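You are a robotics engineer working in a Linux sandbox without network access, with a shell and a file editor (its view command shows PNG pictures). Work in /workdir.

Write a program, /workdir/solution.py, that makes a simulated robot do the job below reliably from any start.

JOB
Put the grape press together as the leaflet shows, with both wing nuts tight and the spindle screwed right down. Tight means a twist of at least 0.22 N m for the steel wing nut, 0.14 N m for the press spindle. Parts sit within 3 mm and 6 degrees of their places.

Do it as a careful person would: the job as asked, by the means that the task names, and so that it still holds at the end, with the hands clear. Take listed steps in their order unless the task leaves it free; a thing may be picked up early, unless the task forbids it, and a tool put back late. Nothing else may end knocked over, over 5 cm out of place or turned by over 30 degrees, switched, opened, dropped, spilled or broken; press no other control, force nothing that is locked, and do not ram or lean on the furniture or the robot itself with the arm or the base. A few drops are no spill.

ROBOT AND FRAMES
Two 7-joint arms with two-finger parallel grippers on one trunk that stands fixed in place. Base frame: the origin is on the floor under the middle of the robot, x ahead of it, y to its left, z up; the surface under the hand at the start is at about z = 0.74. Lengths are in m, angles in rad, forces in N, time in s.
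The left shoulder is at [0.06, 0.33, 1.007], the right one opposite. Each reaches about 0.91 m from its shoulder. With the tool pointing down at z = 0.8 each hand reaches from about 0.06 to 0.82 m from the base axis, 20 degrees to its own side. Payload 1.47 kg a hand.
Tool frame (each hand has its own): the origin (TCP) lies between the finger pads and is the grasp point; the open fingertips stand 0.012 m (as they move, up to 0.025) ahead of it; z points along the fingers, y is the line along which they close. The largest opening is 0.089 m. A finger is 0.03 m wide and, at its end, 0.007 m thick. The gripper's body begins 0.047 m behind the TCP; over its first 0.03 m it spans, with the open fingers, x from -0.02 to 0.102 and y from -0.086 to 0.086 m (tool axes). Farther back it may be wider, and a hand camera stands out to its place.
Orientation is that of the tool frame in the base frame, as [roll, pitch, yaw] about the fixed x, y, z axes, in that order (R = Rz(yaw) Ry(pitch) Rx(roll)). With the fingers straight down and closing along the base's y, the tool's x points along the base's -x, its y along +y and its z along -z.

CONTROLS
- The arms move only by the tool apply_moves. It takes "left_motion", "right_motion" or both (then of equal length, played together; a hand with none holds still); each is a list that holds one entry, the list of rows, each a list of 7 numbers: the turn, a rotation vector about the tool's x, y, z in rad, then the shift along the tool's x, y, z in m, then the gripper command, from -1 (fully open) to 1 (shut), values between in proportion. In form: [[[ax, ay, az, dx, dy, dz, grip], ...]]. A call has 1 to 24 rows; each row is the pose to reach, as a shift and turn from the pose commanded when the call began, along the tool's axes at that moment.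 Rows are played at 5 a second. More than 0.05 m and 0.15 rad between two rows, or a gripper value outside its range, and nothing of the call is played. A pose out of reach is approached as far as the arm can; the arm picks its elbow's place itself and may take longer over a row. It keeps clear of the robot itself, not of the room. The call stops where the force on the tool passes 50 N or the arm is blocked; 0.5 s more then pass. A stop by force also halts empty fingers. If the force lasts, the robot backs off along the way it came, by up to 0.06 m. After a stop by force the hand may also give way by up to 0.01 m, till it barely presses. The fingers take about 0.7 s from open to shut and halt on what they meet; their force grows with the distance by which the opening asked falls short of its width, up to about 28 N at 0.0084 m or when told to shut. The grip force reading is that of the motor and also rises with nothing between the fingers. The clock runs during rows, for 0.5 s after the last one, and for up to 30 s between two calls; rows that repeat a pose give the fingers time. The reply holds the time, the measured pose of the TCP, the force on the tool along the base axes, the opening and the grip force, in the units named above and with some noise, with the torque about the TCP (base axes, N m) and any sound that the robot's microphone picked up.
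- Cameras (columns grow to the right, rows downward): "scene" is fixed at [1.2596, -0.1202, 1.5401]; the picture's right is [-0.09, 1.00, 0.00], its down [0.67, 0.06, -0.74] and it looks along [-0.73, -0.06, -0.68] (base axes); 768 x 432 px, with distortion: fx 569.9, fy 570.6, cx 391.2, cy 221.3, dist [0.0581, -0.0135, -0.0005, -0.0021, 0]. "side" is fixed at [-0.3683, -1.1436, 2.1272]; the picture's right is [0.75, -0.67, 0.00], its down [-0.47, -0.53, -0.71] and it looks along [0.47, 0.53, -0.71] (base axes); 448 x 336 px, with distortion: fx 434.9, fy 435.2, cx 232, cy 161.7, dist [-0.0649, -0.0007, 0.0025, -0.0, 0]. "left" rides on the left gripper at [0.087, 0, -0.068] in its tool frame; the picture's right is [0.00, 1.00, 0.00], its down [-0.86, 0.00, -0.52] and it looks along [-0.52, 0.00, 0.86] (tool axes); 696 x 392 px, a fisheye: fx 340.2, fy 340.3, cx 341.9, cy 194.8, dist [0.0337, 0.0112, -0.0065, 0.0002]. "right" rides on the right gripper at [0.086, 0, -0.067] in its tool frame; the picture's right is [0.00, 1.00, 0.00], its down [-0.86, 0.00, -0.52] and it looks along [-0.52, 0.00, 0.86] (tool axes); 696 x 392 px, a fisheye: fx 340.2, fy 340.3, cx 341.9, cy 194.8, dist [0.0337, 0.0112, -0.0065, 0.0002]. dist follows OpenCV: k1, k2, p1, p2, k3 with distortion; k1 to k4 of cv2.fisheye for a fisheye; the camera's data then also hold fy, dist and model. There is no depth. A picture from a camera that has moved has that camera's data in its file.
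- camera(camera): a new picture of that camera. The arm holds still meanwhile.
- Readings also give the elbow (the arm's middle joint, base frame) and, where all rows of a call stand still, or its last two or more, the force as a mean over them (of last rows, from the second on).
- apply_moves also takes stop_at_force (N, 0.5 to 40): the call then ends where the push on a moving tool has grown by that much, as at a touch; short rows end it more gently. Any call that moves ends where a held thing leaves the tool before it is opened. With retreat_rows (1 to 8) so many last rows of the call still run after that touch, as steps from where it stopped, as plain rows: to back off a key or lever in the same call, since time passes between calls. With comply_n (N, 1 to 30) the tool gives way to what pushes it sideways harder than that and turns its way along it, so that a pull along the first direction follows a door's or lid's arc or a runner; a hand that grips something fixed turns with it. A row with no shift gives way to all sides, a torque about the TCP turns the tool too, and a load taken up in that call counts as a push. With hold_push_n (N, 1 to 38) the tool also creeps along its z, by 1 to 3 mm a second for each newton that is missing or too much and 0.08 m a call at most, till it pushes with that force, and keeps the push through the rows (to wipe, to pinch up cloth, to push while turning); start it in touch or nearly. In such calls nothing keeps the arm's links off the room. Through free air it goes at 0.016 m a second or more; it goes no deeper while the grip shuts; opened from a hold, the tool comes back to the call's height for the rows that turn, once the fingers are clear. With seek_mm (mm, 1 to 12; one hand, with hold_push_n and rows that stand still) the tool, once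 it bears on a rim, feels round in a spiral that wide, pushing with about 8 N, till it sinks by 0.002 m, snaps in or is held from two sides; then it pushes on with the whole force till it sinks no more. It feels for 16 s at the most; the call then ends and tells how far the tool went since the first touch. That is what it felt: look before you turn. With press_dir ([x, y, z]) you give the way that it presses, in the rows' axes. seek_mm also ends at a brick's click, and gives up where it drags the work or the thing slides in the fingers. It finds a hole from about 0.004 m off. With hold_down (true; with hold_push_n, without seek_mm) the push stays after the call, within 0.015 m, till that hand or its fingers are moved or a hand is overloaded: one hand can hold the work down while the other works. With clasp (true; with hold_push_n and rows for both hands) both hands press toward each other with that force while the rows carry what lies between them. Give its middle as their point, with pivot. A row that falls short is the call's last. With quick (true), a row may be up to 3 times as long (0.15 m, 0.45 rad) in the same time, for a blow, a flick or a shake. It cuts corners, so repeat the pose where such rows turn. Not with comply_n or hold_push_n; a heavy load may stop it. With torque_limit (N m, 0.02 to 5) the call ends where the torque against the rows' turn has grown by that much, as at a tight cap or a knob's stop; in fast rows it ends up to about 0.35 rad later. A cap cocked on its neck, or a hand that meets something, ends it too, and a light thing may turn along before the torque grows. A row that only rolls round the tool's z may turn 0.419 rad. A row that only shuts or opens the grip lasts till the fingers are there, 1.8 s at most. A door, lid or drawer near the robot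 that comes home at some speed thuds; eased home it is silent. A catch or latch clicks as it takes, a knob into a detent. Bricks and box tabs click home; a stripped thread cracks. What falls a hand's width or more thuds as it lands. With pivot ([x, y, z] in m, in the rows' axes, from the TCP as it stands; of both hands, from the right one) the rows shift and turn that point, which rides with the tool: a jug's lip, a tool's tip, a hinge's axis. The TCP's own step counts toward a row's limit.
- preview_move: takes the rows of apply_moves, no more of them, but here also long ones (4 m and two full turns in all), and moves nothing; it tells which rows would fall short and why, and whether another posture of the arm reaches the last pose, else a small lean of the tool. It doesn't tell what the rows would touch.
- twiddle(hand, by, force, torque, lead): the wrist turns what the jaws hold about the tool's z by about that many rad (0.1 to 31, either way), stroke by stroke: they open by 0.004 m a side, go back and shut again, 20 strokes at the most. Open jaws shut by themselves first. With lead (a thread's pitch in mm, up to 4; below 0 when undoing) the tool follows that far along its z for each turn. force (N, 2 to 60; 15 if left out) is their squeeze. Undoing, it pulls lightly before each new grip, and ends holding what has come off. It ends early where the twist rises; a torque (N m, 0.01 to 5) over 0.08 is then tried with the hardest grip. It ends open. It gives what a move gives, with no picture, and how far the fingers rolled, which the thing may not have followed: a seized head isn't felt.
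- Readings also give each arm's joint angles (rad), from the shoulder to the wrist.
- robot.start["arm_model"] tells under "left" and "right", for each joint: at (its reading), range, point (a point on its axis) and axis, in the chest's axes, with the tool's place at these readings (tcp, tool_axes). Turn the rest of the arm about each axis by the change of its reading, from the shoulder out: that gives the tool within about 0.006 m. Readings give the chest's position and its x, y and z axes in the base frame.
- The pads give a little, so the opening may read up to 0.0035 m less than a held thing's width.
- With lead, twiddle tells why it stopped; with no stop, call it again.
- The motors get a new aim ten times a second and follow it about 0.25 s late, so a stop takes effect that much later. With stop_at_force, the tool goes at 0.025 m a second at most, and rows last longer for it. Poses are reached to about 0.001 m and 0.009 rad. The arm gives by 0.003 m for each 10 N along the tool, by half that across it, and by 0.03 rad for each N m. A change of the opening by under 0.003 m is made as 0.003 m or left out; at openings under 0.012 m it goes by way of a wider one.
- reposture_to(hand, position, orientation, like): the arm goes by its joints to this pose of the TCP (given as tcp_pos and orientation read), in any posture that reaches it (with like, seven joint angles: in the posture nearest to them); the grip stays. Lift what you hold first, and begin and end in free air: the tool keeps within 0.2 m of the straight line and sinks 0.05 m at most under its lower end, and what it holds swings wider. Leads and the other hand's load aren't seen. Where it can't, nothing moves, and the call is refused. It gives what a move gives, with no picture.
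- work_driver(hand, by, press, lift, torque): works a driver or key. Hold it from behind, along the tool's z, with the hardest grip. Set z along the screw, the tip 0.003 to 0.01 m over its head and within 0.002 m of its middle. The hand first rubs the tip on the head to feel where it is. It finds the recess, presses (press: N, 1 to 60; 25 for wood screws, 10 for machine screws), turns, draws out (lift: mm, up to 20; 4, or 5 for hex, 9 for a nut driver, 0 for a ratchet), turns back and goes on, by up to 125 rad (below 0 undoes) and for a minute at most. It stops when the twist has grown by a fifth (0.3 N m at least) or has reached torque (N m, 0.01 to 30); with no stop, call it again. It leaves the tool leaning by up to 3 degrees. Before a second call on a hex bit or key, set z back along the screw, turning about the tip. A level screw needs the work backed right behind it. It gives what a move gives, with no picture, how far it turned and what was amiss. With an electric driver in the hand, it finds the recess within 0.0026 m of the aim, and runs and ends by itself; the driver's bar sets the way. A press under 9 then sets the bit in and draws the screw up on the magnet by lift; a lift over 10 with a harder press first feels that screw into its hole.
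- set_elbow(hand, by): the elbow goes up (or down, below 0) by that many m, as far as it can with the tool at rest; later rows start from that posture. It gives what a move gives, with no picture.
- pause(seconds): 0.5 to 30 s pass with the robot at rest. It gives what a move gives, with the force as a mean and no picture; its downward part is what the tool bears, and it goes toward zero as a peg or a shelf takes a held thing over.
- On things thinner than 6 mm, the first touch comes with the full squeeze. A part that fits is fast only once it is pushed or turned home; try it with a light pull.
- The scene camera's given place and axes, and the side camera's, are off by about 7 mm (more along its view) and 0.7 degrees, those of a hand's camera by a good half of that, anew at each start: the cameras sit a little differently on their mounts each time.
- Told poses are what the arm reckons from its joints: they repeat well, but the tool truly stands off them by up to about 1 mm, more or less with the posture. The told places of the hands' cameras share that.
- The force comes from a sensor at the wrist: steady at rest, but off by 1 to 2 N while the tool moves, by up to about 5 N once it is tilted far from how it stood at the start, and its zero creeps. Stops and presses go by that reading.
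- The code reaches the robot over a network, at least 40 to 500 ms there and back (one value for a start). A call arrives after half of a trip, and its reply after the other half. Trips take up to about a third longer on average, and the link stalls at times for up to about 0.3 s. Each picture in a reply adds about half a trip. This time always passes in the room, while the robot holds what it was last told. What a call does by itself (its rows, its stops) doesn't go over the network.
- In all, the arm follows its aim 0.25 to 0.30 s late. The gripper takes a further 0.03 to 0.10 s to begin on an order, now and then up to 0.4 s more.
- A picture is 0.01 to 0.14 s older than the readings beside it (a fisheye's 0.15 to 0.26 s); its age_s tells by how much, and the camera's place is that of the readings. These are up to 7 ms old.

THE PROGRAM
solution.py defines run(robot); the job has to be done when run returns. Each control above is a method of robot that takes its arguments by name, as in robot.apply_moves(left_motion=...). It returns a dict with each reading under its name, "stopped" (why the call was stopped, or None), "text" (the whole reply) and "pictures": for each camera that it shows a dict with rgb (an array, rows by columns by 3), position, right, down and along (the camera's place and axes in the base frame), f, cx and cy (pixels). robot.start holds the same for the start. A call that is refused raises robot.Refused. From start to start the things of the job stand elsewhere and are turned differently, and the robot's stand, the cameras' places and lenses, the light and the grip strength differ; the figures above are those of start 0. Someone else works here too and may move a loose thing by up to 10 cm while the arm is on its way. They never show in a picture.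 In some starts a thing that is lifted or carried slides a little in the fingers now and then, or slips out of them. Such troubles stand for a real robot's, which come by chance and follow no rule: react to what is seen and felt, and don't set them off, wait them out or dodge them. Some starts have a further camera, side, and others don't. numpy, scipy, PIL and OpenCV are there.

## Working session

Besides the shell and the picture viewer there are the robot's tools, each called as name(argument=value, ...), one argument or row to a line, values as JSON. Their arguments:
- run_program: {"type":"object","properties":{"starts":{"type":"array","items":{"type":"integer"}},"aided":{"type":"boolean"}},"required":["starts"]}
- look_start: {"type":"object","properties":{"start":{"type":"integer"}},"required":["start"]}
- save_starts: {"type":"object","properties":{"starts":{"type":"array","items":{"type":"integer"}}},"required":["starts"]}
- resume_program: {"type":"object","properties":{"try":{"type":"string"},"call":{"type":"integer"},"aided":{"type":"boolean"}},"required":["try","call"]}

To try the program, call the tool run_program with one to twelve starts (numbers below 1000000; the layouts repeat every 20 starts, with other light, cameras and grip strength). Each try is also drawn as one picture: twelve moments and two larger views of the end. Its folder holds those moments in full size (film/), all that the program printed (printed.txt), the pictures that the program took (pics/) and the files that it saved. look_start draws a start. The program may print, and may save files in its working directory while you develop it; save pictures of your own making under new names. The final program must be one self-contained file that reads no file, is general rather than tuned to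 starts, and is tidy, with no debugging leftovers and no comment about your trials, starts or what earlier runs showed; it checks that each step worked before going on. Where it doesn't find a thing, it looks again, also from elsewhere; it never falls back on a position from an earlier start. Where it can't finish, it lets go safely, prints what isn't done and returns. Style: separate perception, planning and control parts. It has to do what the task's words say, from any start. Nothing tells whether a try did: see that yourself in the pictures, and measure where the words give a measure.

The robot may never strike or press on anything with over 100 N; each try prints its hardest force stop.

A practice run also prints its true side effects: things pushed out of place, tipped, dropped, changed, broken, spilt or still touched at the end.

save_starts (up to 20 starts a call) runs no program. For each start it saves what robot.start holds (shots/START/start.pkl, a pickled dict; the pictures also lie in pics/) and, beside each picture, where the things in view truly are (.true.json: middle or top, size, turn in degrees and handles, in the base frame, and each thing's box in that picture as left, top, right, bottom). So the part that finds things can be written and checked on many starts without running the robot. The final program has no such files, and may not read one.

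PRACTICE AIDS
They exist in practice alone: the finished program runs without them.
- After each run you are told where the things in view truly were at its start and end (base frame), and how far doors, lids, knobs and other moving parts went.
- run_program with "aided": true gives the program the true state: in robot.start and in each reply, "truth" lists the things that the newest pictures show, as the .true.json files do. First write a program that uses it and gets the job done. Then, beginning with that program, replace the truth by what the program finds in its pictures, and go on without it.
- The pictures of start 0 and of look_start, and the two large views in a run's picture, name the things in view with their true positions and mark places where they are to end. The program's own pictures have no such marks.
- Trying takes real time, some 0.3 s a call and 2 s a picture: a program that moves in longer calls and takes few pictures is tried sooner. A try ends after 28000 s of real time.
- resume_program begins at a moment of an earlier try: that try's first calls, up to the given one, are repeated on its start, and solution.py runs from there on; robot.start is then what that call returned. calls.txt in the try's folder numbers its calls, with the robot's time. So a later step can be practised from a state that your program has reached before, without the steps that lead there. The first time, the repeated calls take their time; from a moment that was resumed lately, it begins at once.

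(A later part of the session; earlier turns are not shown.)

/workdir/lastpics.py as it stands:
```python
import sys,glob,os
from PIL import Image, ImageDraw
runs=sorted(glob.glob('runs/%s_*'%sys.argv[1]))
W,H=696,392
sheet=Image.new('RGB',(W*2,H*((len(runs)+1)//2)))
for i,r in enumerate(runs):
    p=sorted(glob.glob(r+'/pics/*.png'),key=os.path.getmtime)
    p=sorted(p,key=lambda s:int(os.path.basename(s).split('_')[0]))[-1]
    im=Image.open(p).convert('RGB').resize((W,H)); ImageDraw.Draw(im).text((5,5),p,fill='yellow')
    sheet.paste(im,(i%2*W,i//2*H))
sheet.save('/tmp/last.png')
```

View /tmp/a.png

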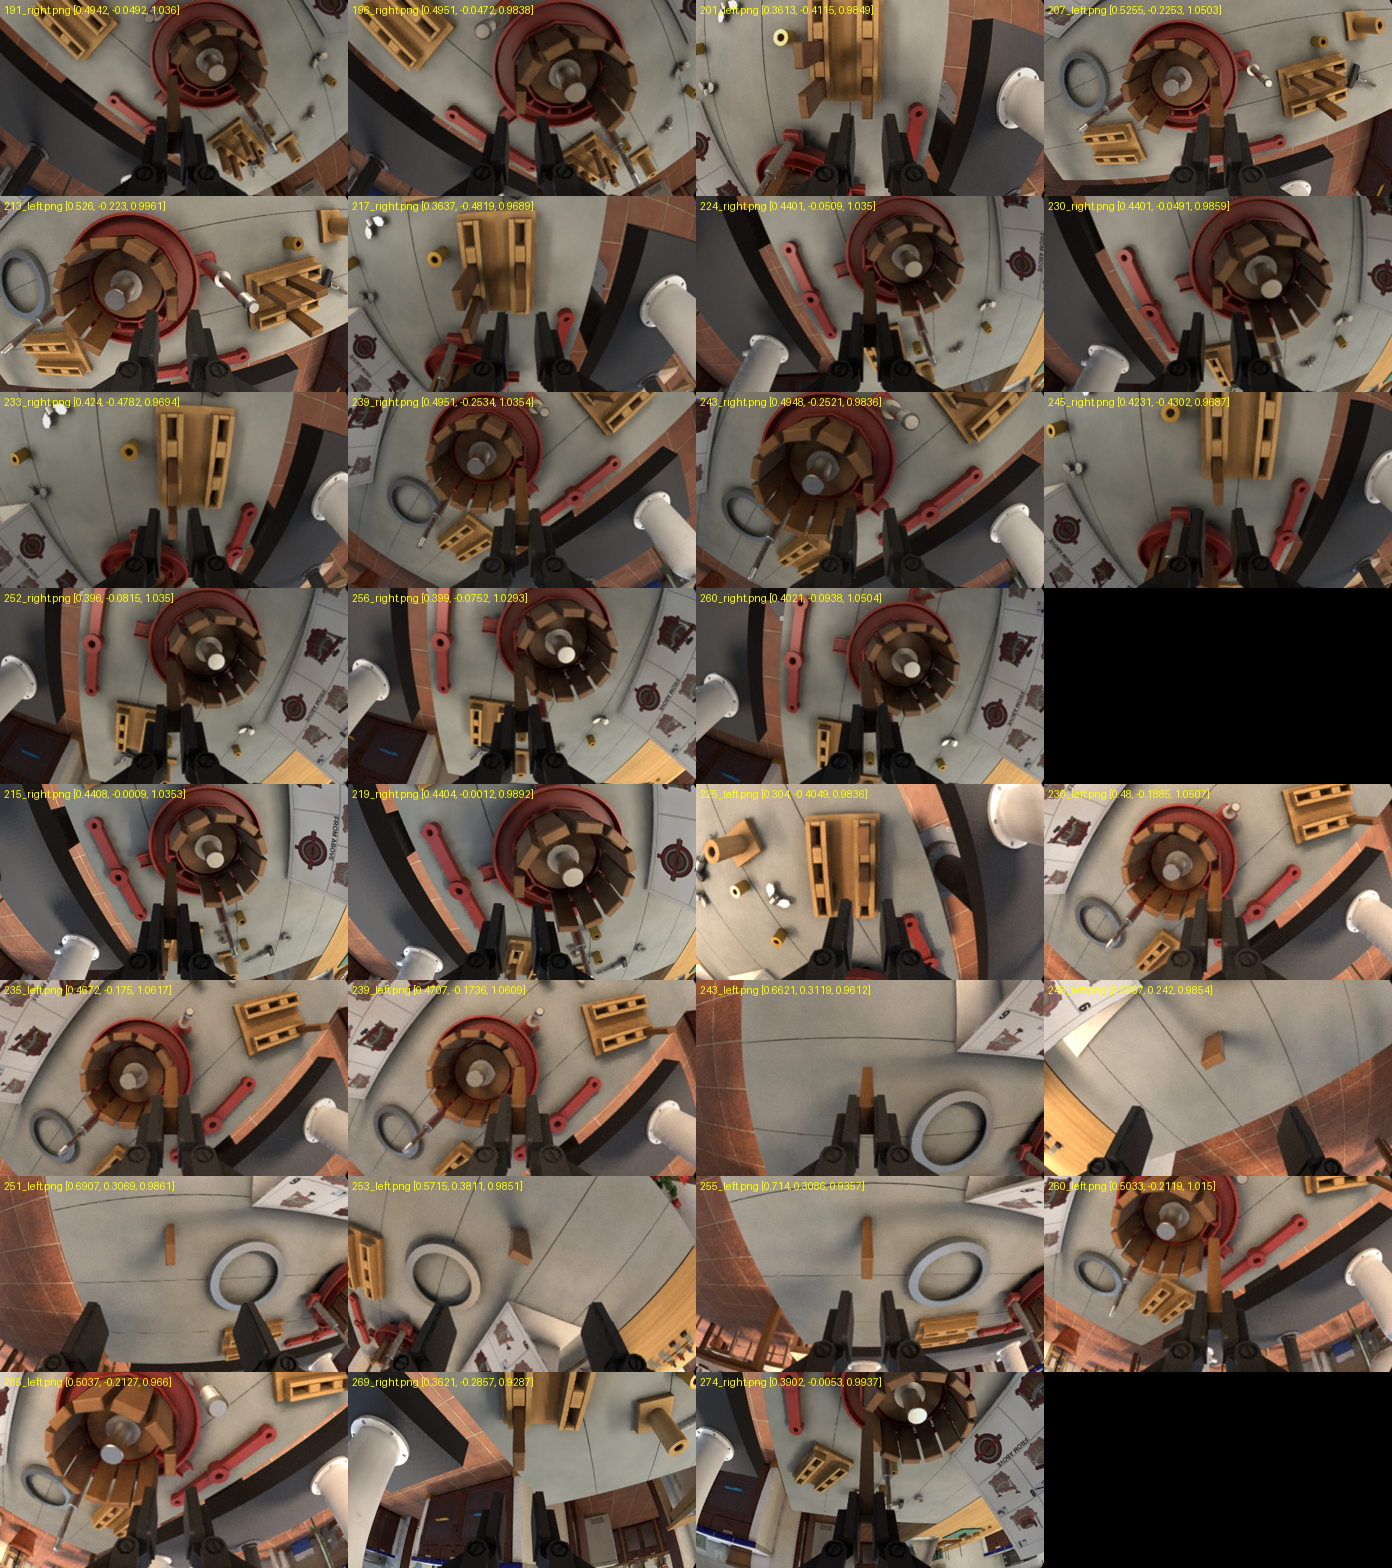

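run_program(
  starts=[251,252,253,254,255,256],
  aided=false,
)

```text
start 251: the program ran to its end; ended at 1411 s after 676 calls; force stops 0; side effects: none; picture: runs/041_start251/film.png
truly, at the start (base frame, m): oak stave middle [0.477, 0.097, 0.796], turned -85.0 degrees; oak stave middle [0.481, 0.05, 0.796], turned -85.0 degrees; oak stave middle [0.485, 0.002, 0.796], turned -85.0 degrees; oak stave middle [0.537, 0.102, 0.796], turned -85.0 degrees; oak stave middle [0.541, 0.054, 0.796], turned -85.0 degrees; oak stave middle [0.545, 0.006, 0.796], turned -85.0 degrees; oak stave middle [0.457, -0.423, 0.796], turned -99.0 degrees; oak stave middle [0.449, -0.47, 0.796], turned -99.0 degrees; oak stave middle [0.441, -0.518, 0.796], turned -99.0 degrees; oak stave middle [0.516, -0.433, 0.796], turned -99.0 degrees; oak stave middle [0.508, -0.48, 0.796], turned -99.0 degrees; oak stave middle [0.5, -0.527, 0.796], turned -99.0 degrees; pressing plate middle [0.573, 0.212, 0.773], turned 166.0 degrees; basket hoop middle [0.68, 0.015, 0.748], turned -88.0 degrees; press yoke middle [0.472, -0.212, 0.751], turned -88.0 degrees; brass collar middle [0.501, -0.364, 0.755], turned 162.0 degrees
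truly, at the end (base frame, m): oak stave middle [0.681, -0.186, 0.812], turned 104.0 degrees; oak stave middle [0.666, -0.159, 0.812], turned 134.0 degrees; oak stave middle [0.64, -0.144, 0.812], turned 164.0 degrees; oak stave middle [0.681, -0.215, 0.812], turned -106.0 degrees; oak stave middle [0.666, -0.241, 0.812], turned -135.0 degrees; oak stave middle [0.64, -0.257, 0.812], turned -165.0 degrees; oak stave middle [0.569, -0.185, 0.812], turned 74.0 degrees; oak stave middle [0.584, -0.159, 0.812], turned 45.0 degrees; oak stave middle [0.61, -0.256, 0.812], turned -16.0 degrees; oak stave middle [0.569, -0.215, 0.812], turned -76.0 degrees; oak stave middle [0.584, -0.241, 0.812], turned -45.0 degrees; oak stave middle [0.61, -0.144, 0.812], turned 14.0 degrees; pressing plate middle [0.625, -0.2, 0.803], turned 130.0 degrees; basket hoop middle [0.625, -0.2, 0.849], turned -53.0 degrees; press yoke middle [0.625, -0.199, 0.891], turned -90.0 degrees; brass collar middle [0.625, -0.306, 0.865], turned -147.0 degrees
Trouble: the wing nut is not seen in its place
The wing nut is tightened to 0.41 N m.
The wing nut is tightened to 0.39 N m.
The spindle is tightened to 0.23 N m.
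The press is put together.

start 252: the program ran to its end; ended at 1699 s after 701 calls; force stops 0; side effects: none; picture: runs/041_start252/film.png
truly, at the start (base frame, m): oak stave middle [0.399, 0.269, 0.796], turned -88.0 degrees; oak stave middle [0.4, 0.221, 0.796], turned -88.0 degrees; oak stave middle [0.402, 0.173, 0.796], turned -88.0 degrees; oak stave middle [0.458, 0.271, 0.796], turned -88.0 degrees; oak stave middle [0.46, 0.223, 0.796], turned -88.0 degrees; oak stave middle [0.462, 0.175, 0.796], turned -88.0 degrees; oak stave middle [0.373, -0.26, 0.796], turned -105.0 degrees; oak stave middle [0.36, -0.307, 0.796], turned -105.0 degrees; oak stave middle [0.348, -0.353, 0.796], turned -105.0 degrees; oak stave middle [0.431, -0.276, 0.796], turned -105.0 degrees; oak stave middle [0.418, -0.322, 0.796], turned -105.0 degrees; oak stave middle [0.406, -0.369, 0.796], turned -105.0 degrees; pressing plate middle [0.516, 0.376, 0.773], turned -73.0 degrees; basket hoop middle [0.583, 0.189, 0.748], turned 9.0 degrees; press yoke middle [0.364, -0.018, 0.751], turned -92.0 degrees; brass collar middle [0.353, -0.178, 0.755], turned 10.0 degrees
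truly, at the end (base frame, m): oak stave middle [0.566, -0.09, 0.812], turned -134.0 degrees; oak stave middle [0.581, -0.064, 0.812], turned -104.0 degrees; oak stave middle [0.484, -0.091, 0.812], turned -45.0 degrees; oak stave middle [0.509, 0.006, 0.812], turned -164.0 degrees; oak stave middle [0.539, 0.006, 0.812], turned -16.0 degrees; oak stave middle [0.581, -0.035, 0.812], turned -75.0 degrees; oak stave middle [0.565, -0.009, 0.812], turned -44.0 degrees; oak stave middle [0.483, -0.009, 0.812], turned -135.0 degrees; oak stave middle [0.51, -0.106, 0.812], turned 165.0 degrees; oak stave middle [0.54, -0.106, 0.812], turned -164.0 degrees; oak stave middle [0.469, -0.035, 0.812], turned -104.0 degrees; oak stave middle [0.469, -0.065, 0.812], turned -74.0 degrees; pressing plate middle [0.525, -0.05, 0.803], turned -121.0 degrees; basket hoop middle [0.525, -0.05, 0.849], turned 0.0 degrees; press yoke middle [0.525, -0.05, 0.891], turned -90.0 degrees; brass collar middle [0.525, 0.056, 0.865], turned 32.0 degrees
Trouble: the stave slipped out of the fingers
Trouble: the stave is not seen in its place
Trouble: the wing nut slipped out of the fingers
The wing nut is tightened to 0.33 N m.
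The wing nut is tightened to 0.39 N m.
Trouble: the fingers did not get hold of the spindle
The spindle is tightened to 0.21 N m.
The press is put together.

start 253: the program ran to its end; ended at 1514 s after 637 calls; force stops 0; side effects: none; picture: runs/041_start253/film.png
truly, at the start (base frame, m): oak stave middle [0.432, 0.258, 0.796], turned -101.0 degrees; oak stave middle [0.423, 0.211, 0.796], turned -101.0 degrees; oak stave middle [0.414, 0.164, 0.796], turned -101.0 degrees; oak stave middle [0.491, 0.247, 0.796], turned -101.0 degrees; oak stave middle [0.482, 0.2, 0.796], turned -101.0 degrees; oak stave middle [0.472, 0.153, 0.796], turned -101.0 degrees; oak stave middle [0.443, -0.234, 0.796], turned -109.0 degrees; oak stave middle [0.428, -0.279, 0.796], turned -109.0 degrees; oak stave middle [0.412, -0.325, 0.796], turned -109.0 degrees; oak stave middle [0.5, -0.253, 0.796], turned -109.0 degrees; oak stave middle [0.485, -0.299, 0.796], turned -109.0 degrees; oak stave middle [0.469, -0.344, 0.796], turned -109.0 degrees; pressing plate middle [0.547, 0.384, 0.773], turned -159.0 degrees; basket hoop middle [0.611, 0.186, 0.748], turned -91.0 degrees; press yoke middle [0.397, -0.042, 0.751], turned -83.0 degrees; brass collar middle [0.566, -0.25, 0.755], turned 82.0 degrees
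truly, at the end (base frame, m): oak stave middle [0.56, 0.006, 0.812], turned -165.0 degrees; oak stave middle [0.631, -0.065, 0.812], turned -106.0 degrees; oak stave middle [0.616, -0.009, 0.812], turned -45.0 degrees; oak stave middle [0.56, -0.106, 0.812], turned 165.0 degrees; oak stave middle [0.616, -0.091, 0.812], turned -135.0 degrees; oak stave middle [0.59, 0.006, 0.812], turned 165.0 degrees; oak stave middle [0.631, -0.035, 0.812], turned -74.0 degrees; oak stave middle [0.534, -0.009, 0.812], turned -136.0 degrees; oak stave middle [0.534, -0.091, 0.812], turned 135.0 degrees; oak stave middle [0.59, -0.106, 0.812], turned -165.0 degrees; oak stave middle [0.519, -0.035, 0.812], turned -105.0 degrees; oak stave middle [0.519, -0.065, 0.812], turned -76.0 degrees; pressing plate middle [0.575, -0.05, 0.803], turned 159.0 degrees; basket hoop middle [0.575, -0.05, 0.849], turned -91.0 degrees; press yoke middle [0.574, -0.05, 0.891], turned -90.0 degrees; brass collar middle [0.575, -0.156, 0.865], turned 82.0 degrees
The wing nut is tightened to 0.33 N m.
The wing nut is tightened to 0.37 N m.
The spindle is tightened to 0.21 N m.
The press is put together.

start 254: the program ran to its end; ended at 1474 s after 671 calls; force stops 0; side effects: none; picture: runs/041_start254/film.png
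truly, at the start (base frame, m): oak stave middle [0.446, 0.068, 0.796], turned -78.0 degrees; oak stave middle [0.456, 0.021, 0.796], turned -78.0 degrees; oak stave middle [0.466, -0.026, 0.796], turned -78.0 degrees; oak stave middle [0.505, 0.08, 0.796], turned -78.0 degrees; oak stave middle [0.515, 0.033, 0.796], turned -78.0 degrees; oak stave middle [0.525, -0.014, 0.796], turned -78.0 degrees; oak stave middle [0.562, -0.41, 0.796], turned -103.0 degrees; oak stave middle [0.551, -0.456, 0.796], turned -103.0 degrees; oak stave middle [0.54, -0.503, 0.796], turned -103.0 degrees; oak stave middle [0.62, -0.423, 0.796], turned -103.0 degrees; oak stave middle [0.61, -0.47, 0.796], turned -103.0 degrees; oak stave middle [0.599, -0.516, 0.796], turned -103.0 degrees; pressing plate middle [0.491, 0.211, 0.773], turned -109.0 degrees; basket hoop middle [0.788, 0.13, 0.748], turned -4.0 degrees; press yoke middle [0.445, -0.223, 0.751], turned -91.0 degrees; brass collar middle [0.696, -0.67, 0.755], turned 134.0 degrees
truly, at the end (base frame, m): oak stave middle [0.681, -0.185, 0.812], turned 105.0 degrees; oak stave middle [0.666, -0.16, 0.812], turned 136.0 degrees; oak stave middle [0.64, -0.144, 0.812], turned 165.0 degrees; oak stave middle [0.681, -0.215, 0.812], turned -105.0 degrees; oak stave middle [0.665, -0.242, 0.812], turned -135.0 degrees; oak stave middle [0.639, -0.257, 0.812], turned -165.0 degrees; oak stave middle [0.584, -0.159, 0.812], turned -135.0 degrees; oak stave middle [0.584, -0.241, 0.812], turned -45.0 degrees; oak stave middle [0.609, -0.256, 0.812], turned -15.0 degrees; oak stave middle [0.569, -0.215, 0.812], turned 105.0 degrees; oak stave middle [0.569, -0.185, 0.812], turned 74.0 degrees; oak stave middle [0.61, -0.144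, 0.812], turned 15.0 degrees; pressing plate middle [0.625, -0.2, 0.803], turned -157.0 degrees; basket hoop middle [0.625, -0.2, 0.849], turned 95.0 degrees; press yoke middle [0.625, -0.2, 0.891], turned -90.0 degrees; brass collar middle [0.624, -0.307, 0.865], turned 118.0 degrees
Trouble: the plate slipped out of the fingers
Trouble: the stave slipped out of the fingers
The wing nut is tightened to 0.37 N m.
The wing nut is tightened to 0.42 N m.
The spindle is tightened to 0.20 N m.
The press is put together.

start 255: the program ran to its end; ended at 1535 s after 695 calls; force stops 0; side effects: none; picture: runs/041_start255/film.png
truly, at the start (base frame, m): oak stave middle [0.532, 0.232, 0.796], turned -96.0 degrees; oak stave middle [0.527, 0.184, 0.796], turned -96.0 degrees; oak stave middle [0.522, 0.136, 0.796], turned -96.0 degrees; oak stave middle [0.592, 0.226, 0.796], turned -96.0 degrees; oak stave middle [0.587, 0.178, 0.796], turned -96.0 degrees; oak stave middle [0.582, 0.13, 0.796], turned -96.0 degrees; oak stave middle [0.529, -0.27, 0.796], turned -99.0 degrees; oak stave middle [0.522, -0.317, 0.796], turned -99.0 degrees; oak stave middle [0.515, -0.365, 0.796], turned -99.0 degrees; oak stave middle [0.588, -0.279, 0.796], turned -99.0 degrees; oak stave middle [0.581, -0.326, 0.796], turned -99.0 degrees; oak stave middle [0.574, -0.374, 0.796], turned -99.0 degrees; pressing plate middle [0.796, 0.39, 0.773], turned 76.0 degrees; basket hoop middle [0.708, 0.125, 0.748], turned -1.0 degrees; press yoke middle [0.51, -0.101, 0.751], turned -90.0 degrees; brass collar middle [0.731, -0.252, 0.755], turned -4.0 degrees
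truly, at the end (base frame, m): oak stave middle [0.66, -0.156, 0.812], turned 164.0 degrees; oak stave middle [0.716, -0.059, 0.812], turned 135.0 degrees; oak stave middle [0.731, -0.115, 0.812], turned -105.0 degrees; oak stave middle [0.619, -0.115, 0.812], turned -75.0 degrees; oak stave middle [0.634, -0.141, 0.812], turned 135.0 degrees; oak stave middle [0.66, -0.044, 0.812], turned -165.0 degrees; oak stave middle [0.69, -0.044, 0.812], turned 165.0 degrees; oak stave middle [0.69, -0.156, 0.812], turned -164.0 degrees; oak stave middle [0.619, -0.085, 0.812], turned -104.0 degrees; oak stave middle [0.716, -0.141, 0.812], turned -136.0 degrees; oak stave middle [0.634, -0.059, 0.812], turned -135.0 degrees; oak stave middle [0.731, -0.085, 0.812], turned -75.0 degrees; pressing plate middle [0.675, -0.099, 0.803], turned 47.0 degrees; basket hoop middle [0.675, -0.099, 0.849], turned -38.0 degrees; press yoke middle [0.676, -0.099, 0.891], turned -90.0 degrees; brass collar middle [0.674, -0.206, 0.865], turned 20.0 degrees
Trouble: the wing nut slipped out of the fingers
The wing nut is tightened to 0.37 N m.
The wing nut is tightened to 0.34 N m.
The spindle is tightened to 0.20 N m.
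The press is put together.

start 256: the program ran to its end; ended at 1549 s after 660 calls; force stops 0; side effects: none; picture: runs/041_start256/film.png
truly, at the start (base frame, m): oak stave middle [0.506, 0.116, 0.796], turned -86.0 degrees; oak stave middle [0.509, 0.068, 0.796], turned -86.0 degrees; oak stave middle [0.512, 0.02, 0.796], turned -86.0 degrees; oak stave middle [0.566, 0.12, 0.796], turned -86.0 degrees; oak stave middle [0.569, 0.072, 0.796], turned -86.0 degrees; oak stave middle [0.572, 0.024, 0.796], turned -86.0 degrees; oak stave middle [0.487, -0.355, 0.796], turned -56.0 degrees; oak stave middle [0.514, -0.395, 0.796], turned -56.0 degrees; oak stave middle [0.541, -0.435, 0.796], turned -56.0 degrees; oak stave middle [0.537, -0.322, 0.796], turned -56.0 degrees; oak stave middle [0.564, -0.361, 0.796], turned -56.0 degrees; oak stave middle [0.59, -0.401, 0.796], turned -56.0 degrees; pressing plate middle [0.524, 0.285, 0.773], turned 52.0 degrees; basket hoop middle [0.77, 0.21, 0.748], turned 55.0 degrees; press yoke middle [0.407, -0.164, 0.751], turned -96.0 degrees; brass collar middle [0.663, -0.398, 0.755], turned 15.0 degrees
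truly, at the end (base frame, m): oak stave middle [0.59, -0.094, 0.812], turned 164.0 degrees; oak stave middle [0.56, -0.094, 0.812], turned -165.0 degrees; oak stave middle [0.519, -0.135, 0.812], turned -104.0 degrees; oak stave middle [0.616, -0.191, 0.812], turned -135.0 degrees; oak stave middle [0.56, -0.206, 0.812], turned 165.0 degrees; oak stave middle [0.534, -0.191, 0.812], turned 135.0 degrees; oak stave middle [0.59, -0.206, 0.812], turned 15.0 degrees; oak stave middle [0.616, -0.109, 0.812], turned -45.0 degrees; oak stave middle [0.631, -0.136, 0.812], turned 105.0 degrees; oak stave middle [0.519, -0.165, 0.812], turned 105.0 degrees; oak stave middle [0.534, -0.109, 0.812], turned 45.0 degrees; oak stave middle [0.631, -0.165, 0.812], turned 75.0 degrees; pressing plate middle [0.575, -0.15, 0.803], turned 63.0 degrees; basket hoop middle [0.575, -0.15, 0.849], turned 39.0 degrees; press yoke middle [0.576, -0.15, 0.891], turned -90.0 degrees; brass collar middle [0.575, -0.045, 0.865], turned 32.0 degrees
Trouble: the stave is not seen in its place
The wing nut is tightened to 0.35 N m.
The wing nut is tightened to 0.36 N m.
The spindle is tightened to 0.21 N m.
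The press is put together.
```

```bash
cd /workdir && python3 lastpics.py 041 && cmp solution.py final_v4.py && cmp solution.py runs/041_start256/solution.py && echo same; cat runs/04[01]_start*/printed.txt | grep Trouble | sort | uniq -c; grep -l slipped runs/04[01]_start*/printed.txt | wc -l
```

```text
same
      1 Trouble: the fingers did not get hold of the collar
      1 Trouble: the fingers did not get hold of the spindle
      1 Trouble: the hoop is not where it was
      1 Trouble: the hoop slipped out of the fingers
      1 Trouble: the plate slipped out of the fingers
      2 Trouble: the stave does not go into its place
      4 Trouble: the stave is not seen in its place
      2 Trouble: the stave slipped out of the fingers
      1 Trouble: the wing nut is not seen in its place
      3 Trouble: the wing nut slipped out of the fingers
5
```

View /tmp/last.png

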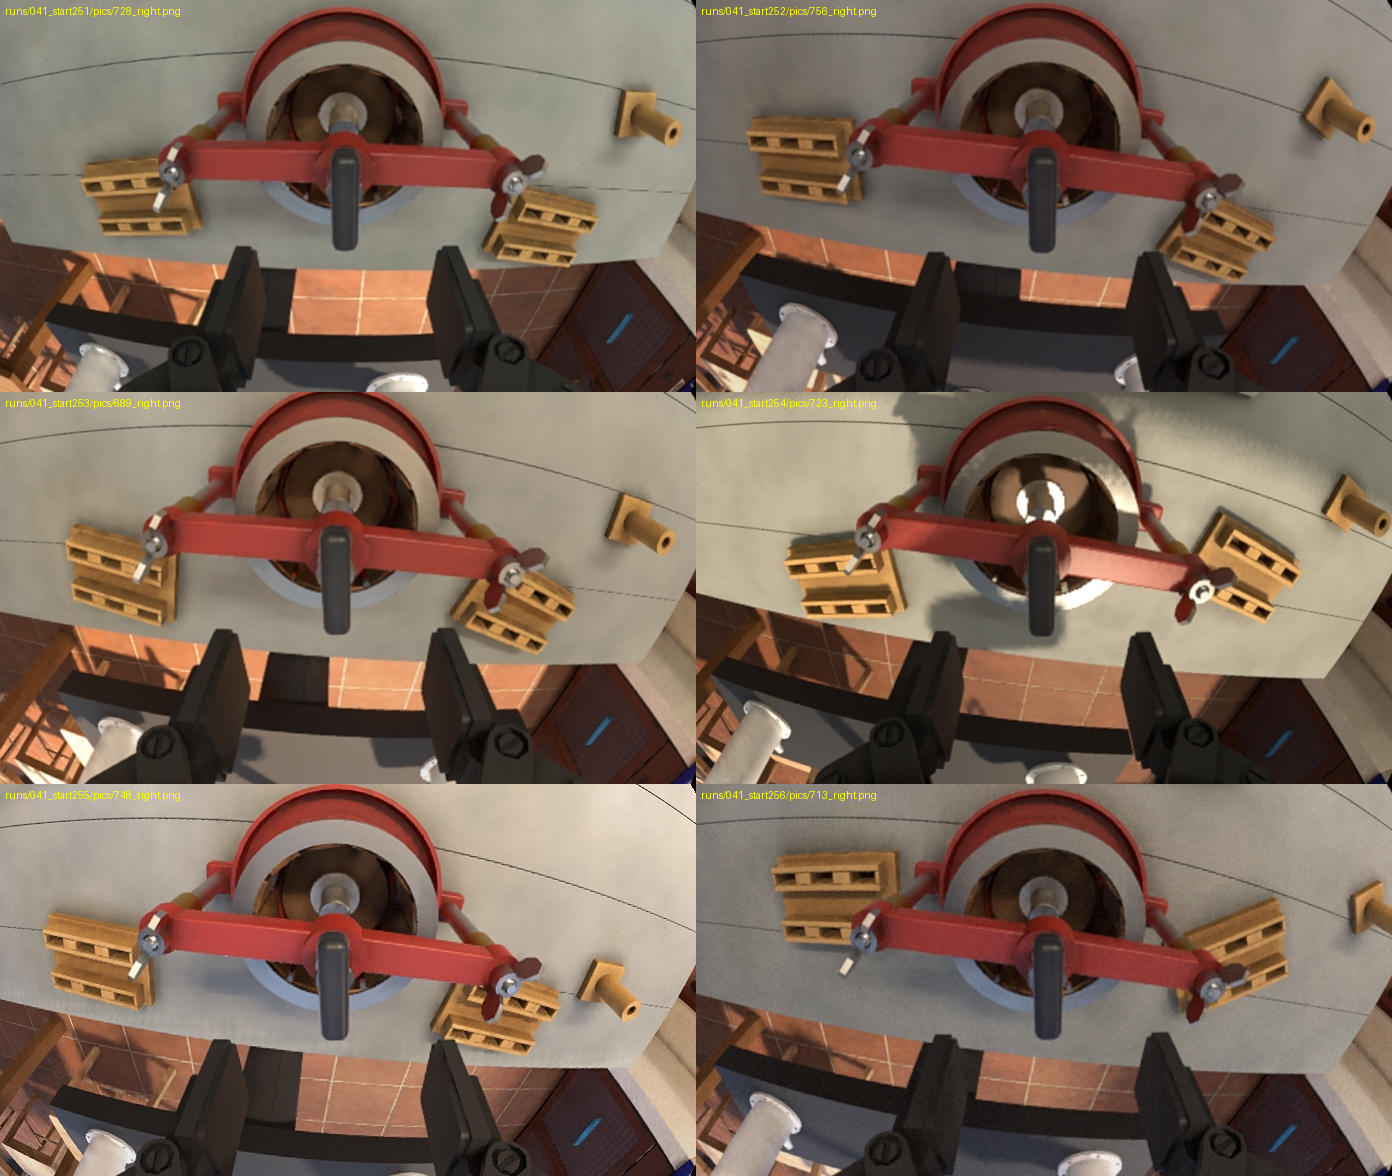

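run_program(
  starts=[257,258,259,260,261,263],
  aided=false,
)

```text
start 257: the program ran to its end; ended at 1395 s after 660 calls; force stops 0; side effects: none; picture: runs/042_start257/film.png
truly, at the start (base frame, m): oak stave middle [0.377, 0.176, 0.796], turned -106.0 degrees; oak stave middle [0.364, 0.13, 0.796], turned -106.0 degrees; oak stave middle [0.351, 0.084, 0.796], turned -106.0 degrees; oak stave middle [0.435, 0.16, 0.796], turned -106.0 degrees; oak stave middle [0.422, 0.114, 0.796], turned -106.0 degrees; oak stave middle [0.408, 0.068, 0.796], turned -106.0 degrees; oak stave middle [0.47, -0.269, 0.796], turned -91.0 degrees; oak stave middle [0.469, -0.317, 0.796], turned -91.0 degrees; oak stave middle [0.469, -0.365, 0.796], turned -91.0 degrees; oak stave middle [0.53, -0.27, 0.796], turned -91.0 degrees; oak stave middle [0.529, -0.318, 0.796], turned -91.0 degrees; oak stave middle [0.529, -0.366, 0.796], turned -91.0 degrees; pressing plate middle [0.477, 0.388, 0.773], turned -6.0 degrees; basket hoop middle [0.558, 0.169, 0.748], turned -92.0 degrees; press yoke middle [0.342, -0.128, 0.751], turned -77.0 degrees; brass collar middle [0.38, -0.325, 0.755], turned 4.0 degrees
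truly, at the end (base frame, m): oak stave middle [0.581, -0.115, 0.812], turned -105.0 degrees; oak stave middle [0.54, -0.044, 0.812], turned 165.0 degrees; oak stave middle [0.581, -0.085, 0.812], turned -75.0 degrees; oak stave middle [0.566, -0.141, 0.812], turned -134.0 degrees; oak stave middle [0.54, -0.156, 0.812], turned -164.0 degrees; oak stave middle [0.566, -0.059, 0.812], turned -45.0 degrees; oak stave middle [0.51, -0.044, 0.812], turned -165.0 degrees; oak stave middle [0.469, -0.085, 0.812], turned -104.0 degrees; oak stave middle [0.484, -0.059, 0.812], turned 46.0 degrees; oak stave middle [0.469, -0.115, 0.812], turned 106.0 degrees; oak stave middle [0.484, -0.141, 0.812], turned -45.0 degrees; oak stave middle [0.51, -0.156, 0.812], turned -15.0 degrees; pressing plate middle [0.525, -0.1, 0.803], turned -64.0 degrees; basket hoop middle [0.525, -0.1, 0.849], turned -105.0 degrees; press yoke middle [0.525, -0.1, 0.891], turned -90.0 degrees; brass collar middle [0.526, -0.207, 0.865], turned 11.0 degrees
Trouble: the yoke is not where it was
The wing nut is tightened to 0.35 N m.
The wing nut is tightened to 0.44 N m.
The spindle is tightened to 0.21 N m.
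The press is put together.

start 258: the program ran to its end; ended at 1490 s after 645 calls; force stops 0; side effects: none; picture: runs/042_start258/film.png
truly, at the start (base frame, m): oak stave middle [0.468, 0.283, 0.796], turned -105.0 degrees; oak stave middle [0.455, 0.236, 0.796], turned -105.0 degrees; oak stave middle [0.443, 0.19, 0.796], turned -105.0 degrees; oak stave middle [0.526, 0.267, 0.796], turned -105.0 degrees; oak stave middle [0.513, 0.221, 0.796], turned -105.0 degrees; oak stave middle [0.501, 0.175, 0.796], turned -105.0 degrees; oak stave middle [0.517, -0.189, 0.796], turned -101.0 degrees; oak stave middle [0.508, -0.236, 0.796], turned -101.0 degrees; oak stave middle [0.499, -0.283, 0.796], turned -101.0 degrees; oak stave middle [0.576, -0.2, 0.796], turned -101.0 degrees; oak stave middle [0.567, -0.247, 0.796], turned -101.0 degrees; oak stave middle [0.558, -0.294, 0.796], turned -101.0 degrees; pressing plate middle [0.645, 0.485, 0.773], turned 59.0 degrees; basket hoop middle [0.682, 0.246, 0.748], turned -87.0 degrees; press yoke middle [0.437, -0.008, 0.751], turned -87.0 degrees; brass collar middle [0.752, -0.342, 0.755], turned 91.0 degrees
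truly, at the end (base frame, m): oak stave middle [0.681, -0.015, 0.812], turned -104.0 degrees; oak stave middle [0.61, 0.056, 0.812], turned -164.0 degrees; oak stave middle [0.666, -0.041, 0.812], turned -134.0 degrees; oak stave middle [0.666, 0.041, 0.812], turned 134.0 degrees; oak stave middle [0.61, -0.056, 0.812], turned 166.0 degrees; oak stave middle [0.64, 0.056, 0.812], turned -15.0 degrees; oak stave middle [0.681, 0.015, 0.812], turned -75.0 degrees; oak stave middle [0.64, -0.056, 0.812], turned -165.0 degrees; oak stave middle [0.584, 0.041, 0.812], turned -135.0 degrees; oak stave middle [0.584, -0.041, 0.812], turned 135.0 degrees; oak stave middle [0.569, 0.015, 0.812], turned -105.0 degrees; oak stave middle [0.569, -0.015, 0.812], turned -75.0 degrees; pressing plate middle [0.625, 0.0, 0.803], turned 21.0 degrees; basket hoop middle [0.626, 0.0, 0.849], turned -120.0 degrees; press yoke middle [0.625, -0.001, 0.891], turned -90.0 degrees; brass collar middle [0.625, -0.106, 0.865], turned 117.0 degrees
The wing nut is tightened to 0.36 N m.
The wing nut is tightened to 0.39 N m.
The spindle is tightened to 0.22 N m.
The press is put together.

start 259: the program ran to its end; ended at 1813 s after 749 calls; force stops 0; side effects: none; picture: runs/042_start259/film.png
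truly, at the start (base frame, m): oak stave middle [0.413, 0.252, 0.796], turned -92.0 degrees; oak stave middle [0.411, 0.204, 0.796], turned -92.0 degrees; oak stave middle [0.409, 0.156, 0.796], turned -92.0 degrees; oak stave middle [0.473, 0.25, 0.796], turned -92.0 degrees; oak stave middle [0.471, 0.202, 0.796], turned -92.0 degrees; oak stave middle [0.469, 0.154, 0.796], turned -92.0 degrees; oak stave middle [0.505, -0.24, 0.796], turned -94.0 degrees; oak stave middle [0.501, -0.288, 0.796], turned -94.0 degrees; oak stave middle [0.497, -0.336, 0.796], turned -94.0 degrees; oak stave middle [0.564, -0.244, 0.796], turned -94.0 degrees; oak stave middle [0.561, -0.292, 0.796], turned -94.0 degrees; oak stave middle [0.557, -0.34, 0.796], turned -94.0 degrees; pressing plate middle [0.676, 0.424, 0.773], turned -45.0 degrees; basket hoop middle [0.624, 0.184, 0.748], turned -99.0 degrees; press yoke middle [0.397, -0.078, 0.751], turned -95.0 degrees; brass collar middle [0.717, -0.07, 0.755], turned 136.0 degrees
truly, at the end (base frame, m): oak stave middle [0.631, -0.064, 0.812], turned -105.0 degrees; oak stave middle [0.59, 0.006, 0.812], turned 164.0 degrees; oak stave middle [0.631, -0.035, 0.812], turned -75.0 degrees; oak stave middle [0.559, 0.006, 0.812], turned -165.0 degrees; oak stave middle [0.616, -0.09, 0.812], turned -135.0 degrees; oak stave middle [0.616, -0.009, 0.812], turned -45.0 degrees; oak stave middle [0.59, -0.106, 0.812], turned -164.0 degrees; oak stave middle [0.534, -0.009, 0.812], turned -135.0 degrees; oak stave middle [0.519, -0.035, 0.812], turned -105.0 degrees; oak stave middle [0.519, -0.065, 0.812], turned 105.0 degrees; oak stave middle [0.56, -0.106, 0.812], turned 165.0 degrees; oak stave middle [0.534, -0.091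, 0.812], turned -45.0 degrees; pressing plate middle [0.575, -0.05, 0.803], turned -88.0 degrees; basket hoop middle [0.575, -0.051, 0.849], turned -153.0 degrees; press yoke middle [0.575, -0.051, 0.891], turned -90.0 degrees; brass collar middle [0.575, -0.156, 0.865], turned -177.0 degrees
Trouble: the yoke slipped out of the fingers
Trouble: the wing nut slipped out of the fingers
Trouble: the wing nut slipped out of the fingers
The wing nut is tightened to 0.39 N m.
Trouble: the fingers did not get hold of the wing nut
The wing nut is tightened to 0.39 N m.
The spindle is tightened to 0.22 N m.
The press is put together.

start 260: the program ran to its end; ended at 1389 s after 651 calls; force stops 0; side effects: none; picture: runs/042_start260/film.png
truly, at the start (base frame, m): oak stave middle [0.385, 0.109, 0.796], turned -86.0 degrees; oak stave middle [0.389, 0.061, 0.796], turned -86.0 degrees; oak stave middle [0.392, 0.013, 0.796], turned -86.0 degrees; oak stave middle [0.445, 0.113, 0.796], turned -86.0 degrees; oak stave middle [0.449, 0.065, 0.796], turned -86.0 degrees; oak stave middle [0.452, 0.017, 0.796], turned -86.0 degrees; oak stave middle [0.495, -0.383, 0.796], turned -103.0 degrees; oak stave middle [0.484, -0.429, 0.796], turned -103.0 degrees; oak stave middle [0.473, -0.476, 0.796], turned -103.0 degrees; oak stave middle [0.554, -0.397, 0.796], turned -103.0 degrees; oak stave middle [0.542, -0.443, 0.796], turned -103.0 degrees; oak stave middle [0.531, -0.49, 0.796], turned -103.0 degrees; pressing plate middle [0.593, 0.241, 0.773], turned 109.0 degrees; basket hoop middle [0.618, 0.059, 0.748], turned -89.0 degrees; press yoke middle [0.391, -0.185, 0.751], turned -91.0 degrees; brass collar middle [0.767, -0.475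, 0.755], turned -53.0 degrees
truly, at the end (base frame, m): oak stave middle [0.629, -0.183, 0.812], turned 105.0 degrees; oak stave middle [0.63, -0.213, 0.812], turned -105.0 degrees; oak stave middle [0.615, -0.239, 0.812], turned -134.0 degrees; oak stave middle [0.614, -0.157, 0.812], turned 134.0 degrees; oak stave middle [0.588, -0.143, 0.812], turned 166.0 degrees; oak stave middle [0.589, -0.255, 0.812], turned -164.0 degrees; oak stave middle [0.559, -0.255, 0.812], turned 165.0 degrees; oak stave middle [0.533, -0.24, 0.812], turned 135.0 degrees; oak stave middle [0.532, -0.158, 0.812], turned 46.0 degrees; oak stave middle [0.518, -0.214, 0.812], turned 106.0 degrees; oak stave middle [0.517, -0.184, 0.812], turned -105.0 degrees; oak stave middle [0.558, -0.143, 0.812], turned 15.0 degrees; pressing plate middle [0.574, -0.198, 0.803], turned 37.0 degrees; basket hoop middle [0.574, -0.198, 0.849], turned -77.0 degrees; press yoke middle [0.574, -0.198, 0.891], turned -89.0 degrees; brass collar middle [0.575, -0.305, 0.865], turned -29.0 degrees
Trouble: the plate slipped out of the fingers
The wing nut is tightened to 0.39 N m.
The wing nut is tightened to 0.35 N m.
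The spindle is tightened to 0.21 N m.
The press is put together.

start 261: the program ran to its end; ended at 1488 s after 651 calls; force stops 0; side effects: none; picture: runs/042_start261/film.png
truly, at the start (base frame, m): oak stave middle [0.551, 0.211, 0.796], turned -89.0 degrees; oak stave middle [0.552, 0.163, 0.796], turned -89.0 degrees; oak stave middle [0.553, 0.115, 0.796], turned -89.0 degrees; oak stave middle [0.611, 0.212, 0.796], turned -89.0 degrees; oak stave middle [0.612, 0.164, 0.796], turned -89.0 degrees; oak stave middle [0.613, 0.116, 0.796], turned -89.0 degrees; oak stave middle [0.542, -0.339, 0.796], turned -88.0 degrees; oak stave middle [0.544, -0.387, 0.796], turned -88.0 degrees; oak stave middle [0.545, -0.435, 0.796], turned -88.0 degrees; oak stave middle [0.602, -0.337, 0.796], turned -88.0 degrees; oak stave middle [0.603, -0.384, 0.796], turned -88.0 degrees; oak stave middle [0.605, -0.432, 0.796], turned -88.0 degrees; pressing plate middle [0.706, 0.339, 0.773], turned 159.0 degrees; basket hoop middle [0.728, 0.133, 0.748], turned 96.0 degrees; press yoke middle [0.474, -0.021, 0.751], turned 85.0 degrees; brass collar middle [0.817, -0.309, 0.755], turned 26.0 degrees
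truly, at the end (base frame, m): oak stave middle [0.66, -0.156, 0.812], turned 165.0 degrees; oak stave middle [0.716, -0.059, 0.812], turned 135.0 degrees; oak stave middle [0.731, -0.115, 0.812], turned -105.0 degrees; oak stave middle [0.619, -0.115, 0.812], turned -74.0 degrees; oak stave middle [0.634, -0.141, 0.812], turned -44.0 degrees; oak stave middle [0.66, -0.044, 0.812], turned -165.0 degrees; oak stave middle [0.619, -0.085, 0.812], turned 76.0 degrees; oak stave middle [0.69, -0.156, 0.812], turned 15.0 degrees; oak stave middle [0.69, -0.044, 0.812], turned -15.0 degrees; oak stave middle [0.731, -0.085, 0.812], turned -76.0 degrees; oak stave middle [0.634, -0.059, 0.812], turned 45.0 degrees; oak stave middle [0.716, -0.141, 0.812], turned 46.0 degrees; pressing plate middle [0.675, -0.1, 0.803], turned 122.0 degrees; basket hoop middle [0.676, -0.101, 0.849], turned 8.0 degrees; press yoke middle [0.676, -0.101, 0.891], turned 90.0 degrees; brass collar middle [0.675, -0.205, 0.865], turned 30.0 degrees
Trouble: the stave is not seen in its place
Trouble: the collar is not where it was
The wing nut is tightened to 0.36 N m.
The wing nut is tightened to 0.44 N m.
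The spindle is tightened to 0.20 N m.
The press is put together.

start 263: the program ran to its end; ended at 1340 s after 615 calls; force stops 0; side effects: none; picture: runs/042_start263/film.png
truly, at the start (base frame, m): oak stave middle [0.417, 0.081, 0.796], turned -90.0 degrees; oak stave middle [0.417, 0.033, 0.796], turned -90.0 degrees; oak stave middle [0.417, -0.015, 0.796], turned -90.0 degrees; oak stave middle [0.477, 0.081, 0.796], turned -90.0 degrees; oak stave middle [0.477, 0.033, 0.796], turned -90.0 degrees; oak stave middle [0.477, -0.015, 0.796], turned -90.0 degrees; oak stave middle [0.393, -0.439, 0.796], turned -89.0 degrees; oak stave middle [0.394, -0.487, 0.796], turned -89.0 degrees; oak stave middle [0.395, -0.535, 0.796], turned -89.0 degrees; oak stave middle [0.453, -0.437, 0.796], turned -89.0 degrees; oak stave middle [0.454, -0.485, 0.796], turned -89.0 degrees; oak stave middle [0.455, -0.533, 0.796], turned -89.0 degrees; pressing plate middle [0.501, 0.22, 0.773], turned 14.0 degrees; basket hoop middle [0.661, 0.138, 0.748], turned -98.0 degrees; press yoke middle [0.367, -0.197, 0.751], turned 91.0 degrees; brass collar middle [0.333, -0.502, 0.755], turned 121.0 degrees
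truly, at the end (base frame, m): oak stave middle [0.581, -0.185, 0.812], turned 105.0 degrees; oak stave middle [0.566, -0.159, 0.812], turned 135.0 degrees; oak stave middle [0.54, -0.144, 0.812], turned 166.0 degrees; oak stave middle [0.581, -0.215, 0.812], turned -105.0 degrees; oak stave middle [0.566, -0.241, 0.812], turned -135.0 degrees; oak stave middle [0.54, -0.256, 0.812], turned -165.0 degrees; oak stave middle [0.484, -0.241, 0.812], turned -44.0 degrees; oak stave middle [0.51, -0.256, 0.812], turned -14.0 degrees; oak stave middle [0.51, -0.144, 0.812], turned 15.0 degrees; oak stave middle [0.469, -0.215, 0.812], turned 105.0 degrees; oak stave middle [0.469, -0.185, 0.812], turned 76.0 degrees; oak stave middle [0.484, -0.159, 0.812], turned 46.0 degrees; pressing plate middle [0.524, -0.2, 0.803], turned -58.0 degrees; basket hoop middle [0.525, -0.201, 0.849], turned -163.0 degrees; press yoke middle [0.526, -0.2, 0.891], turned 90.0 degrees; brass collar middle [0.525, -0.306, 0.865], turned 158.0 degrees
The wing nut is tightened to 0.35 N m.
The wing nut is tightened to 0.42 N m.
The spindle is tightened to 0.20 N m.
The press is put together.
```

```bash
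cd /workdir && cmp solution.py final_v4.py && echo same && python3 -m py_compile solution.py && echo compiles && wc -l solution.py && grep -nE "open\(|np\.load|pickle|imread|imwrite|truth|\.save\(" solution.py; python3 lastpics.py 042; ls -la /tmp/last.png
```

```text
same
compiles
2331 solution.py
-rw-r--r-- 1 agent agent 2278887 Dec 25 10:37 /tmp/last.png
```

View /tmp/last.png

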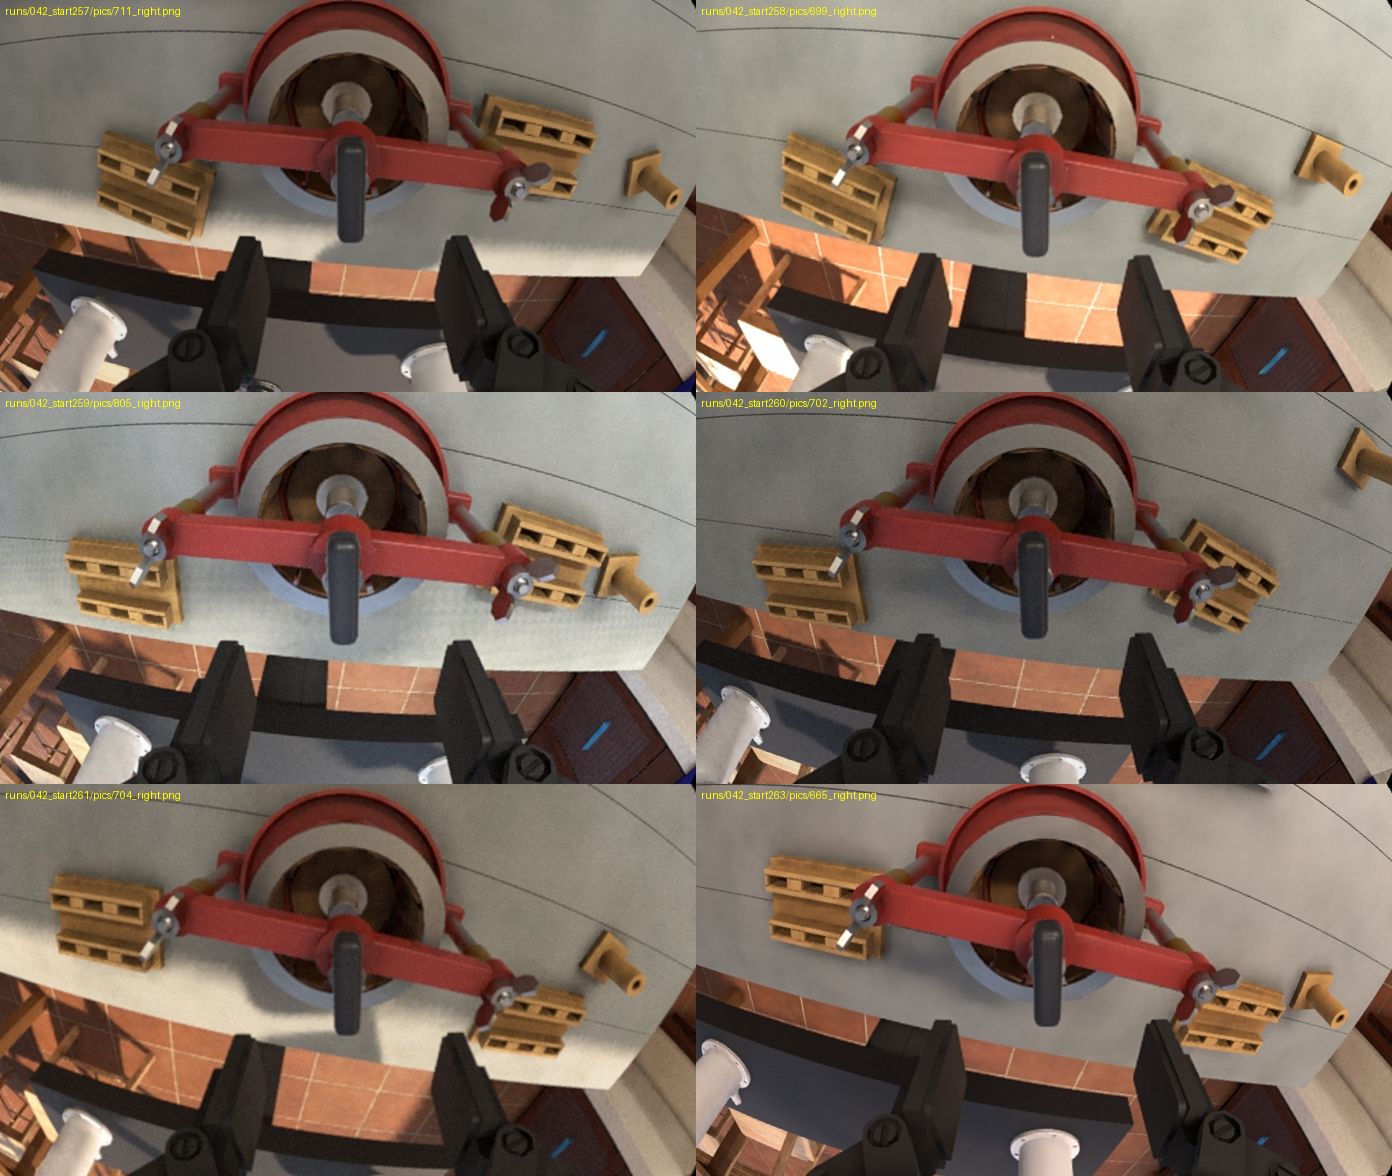

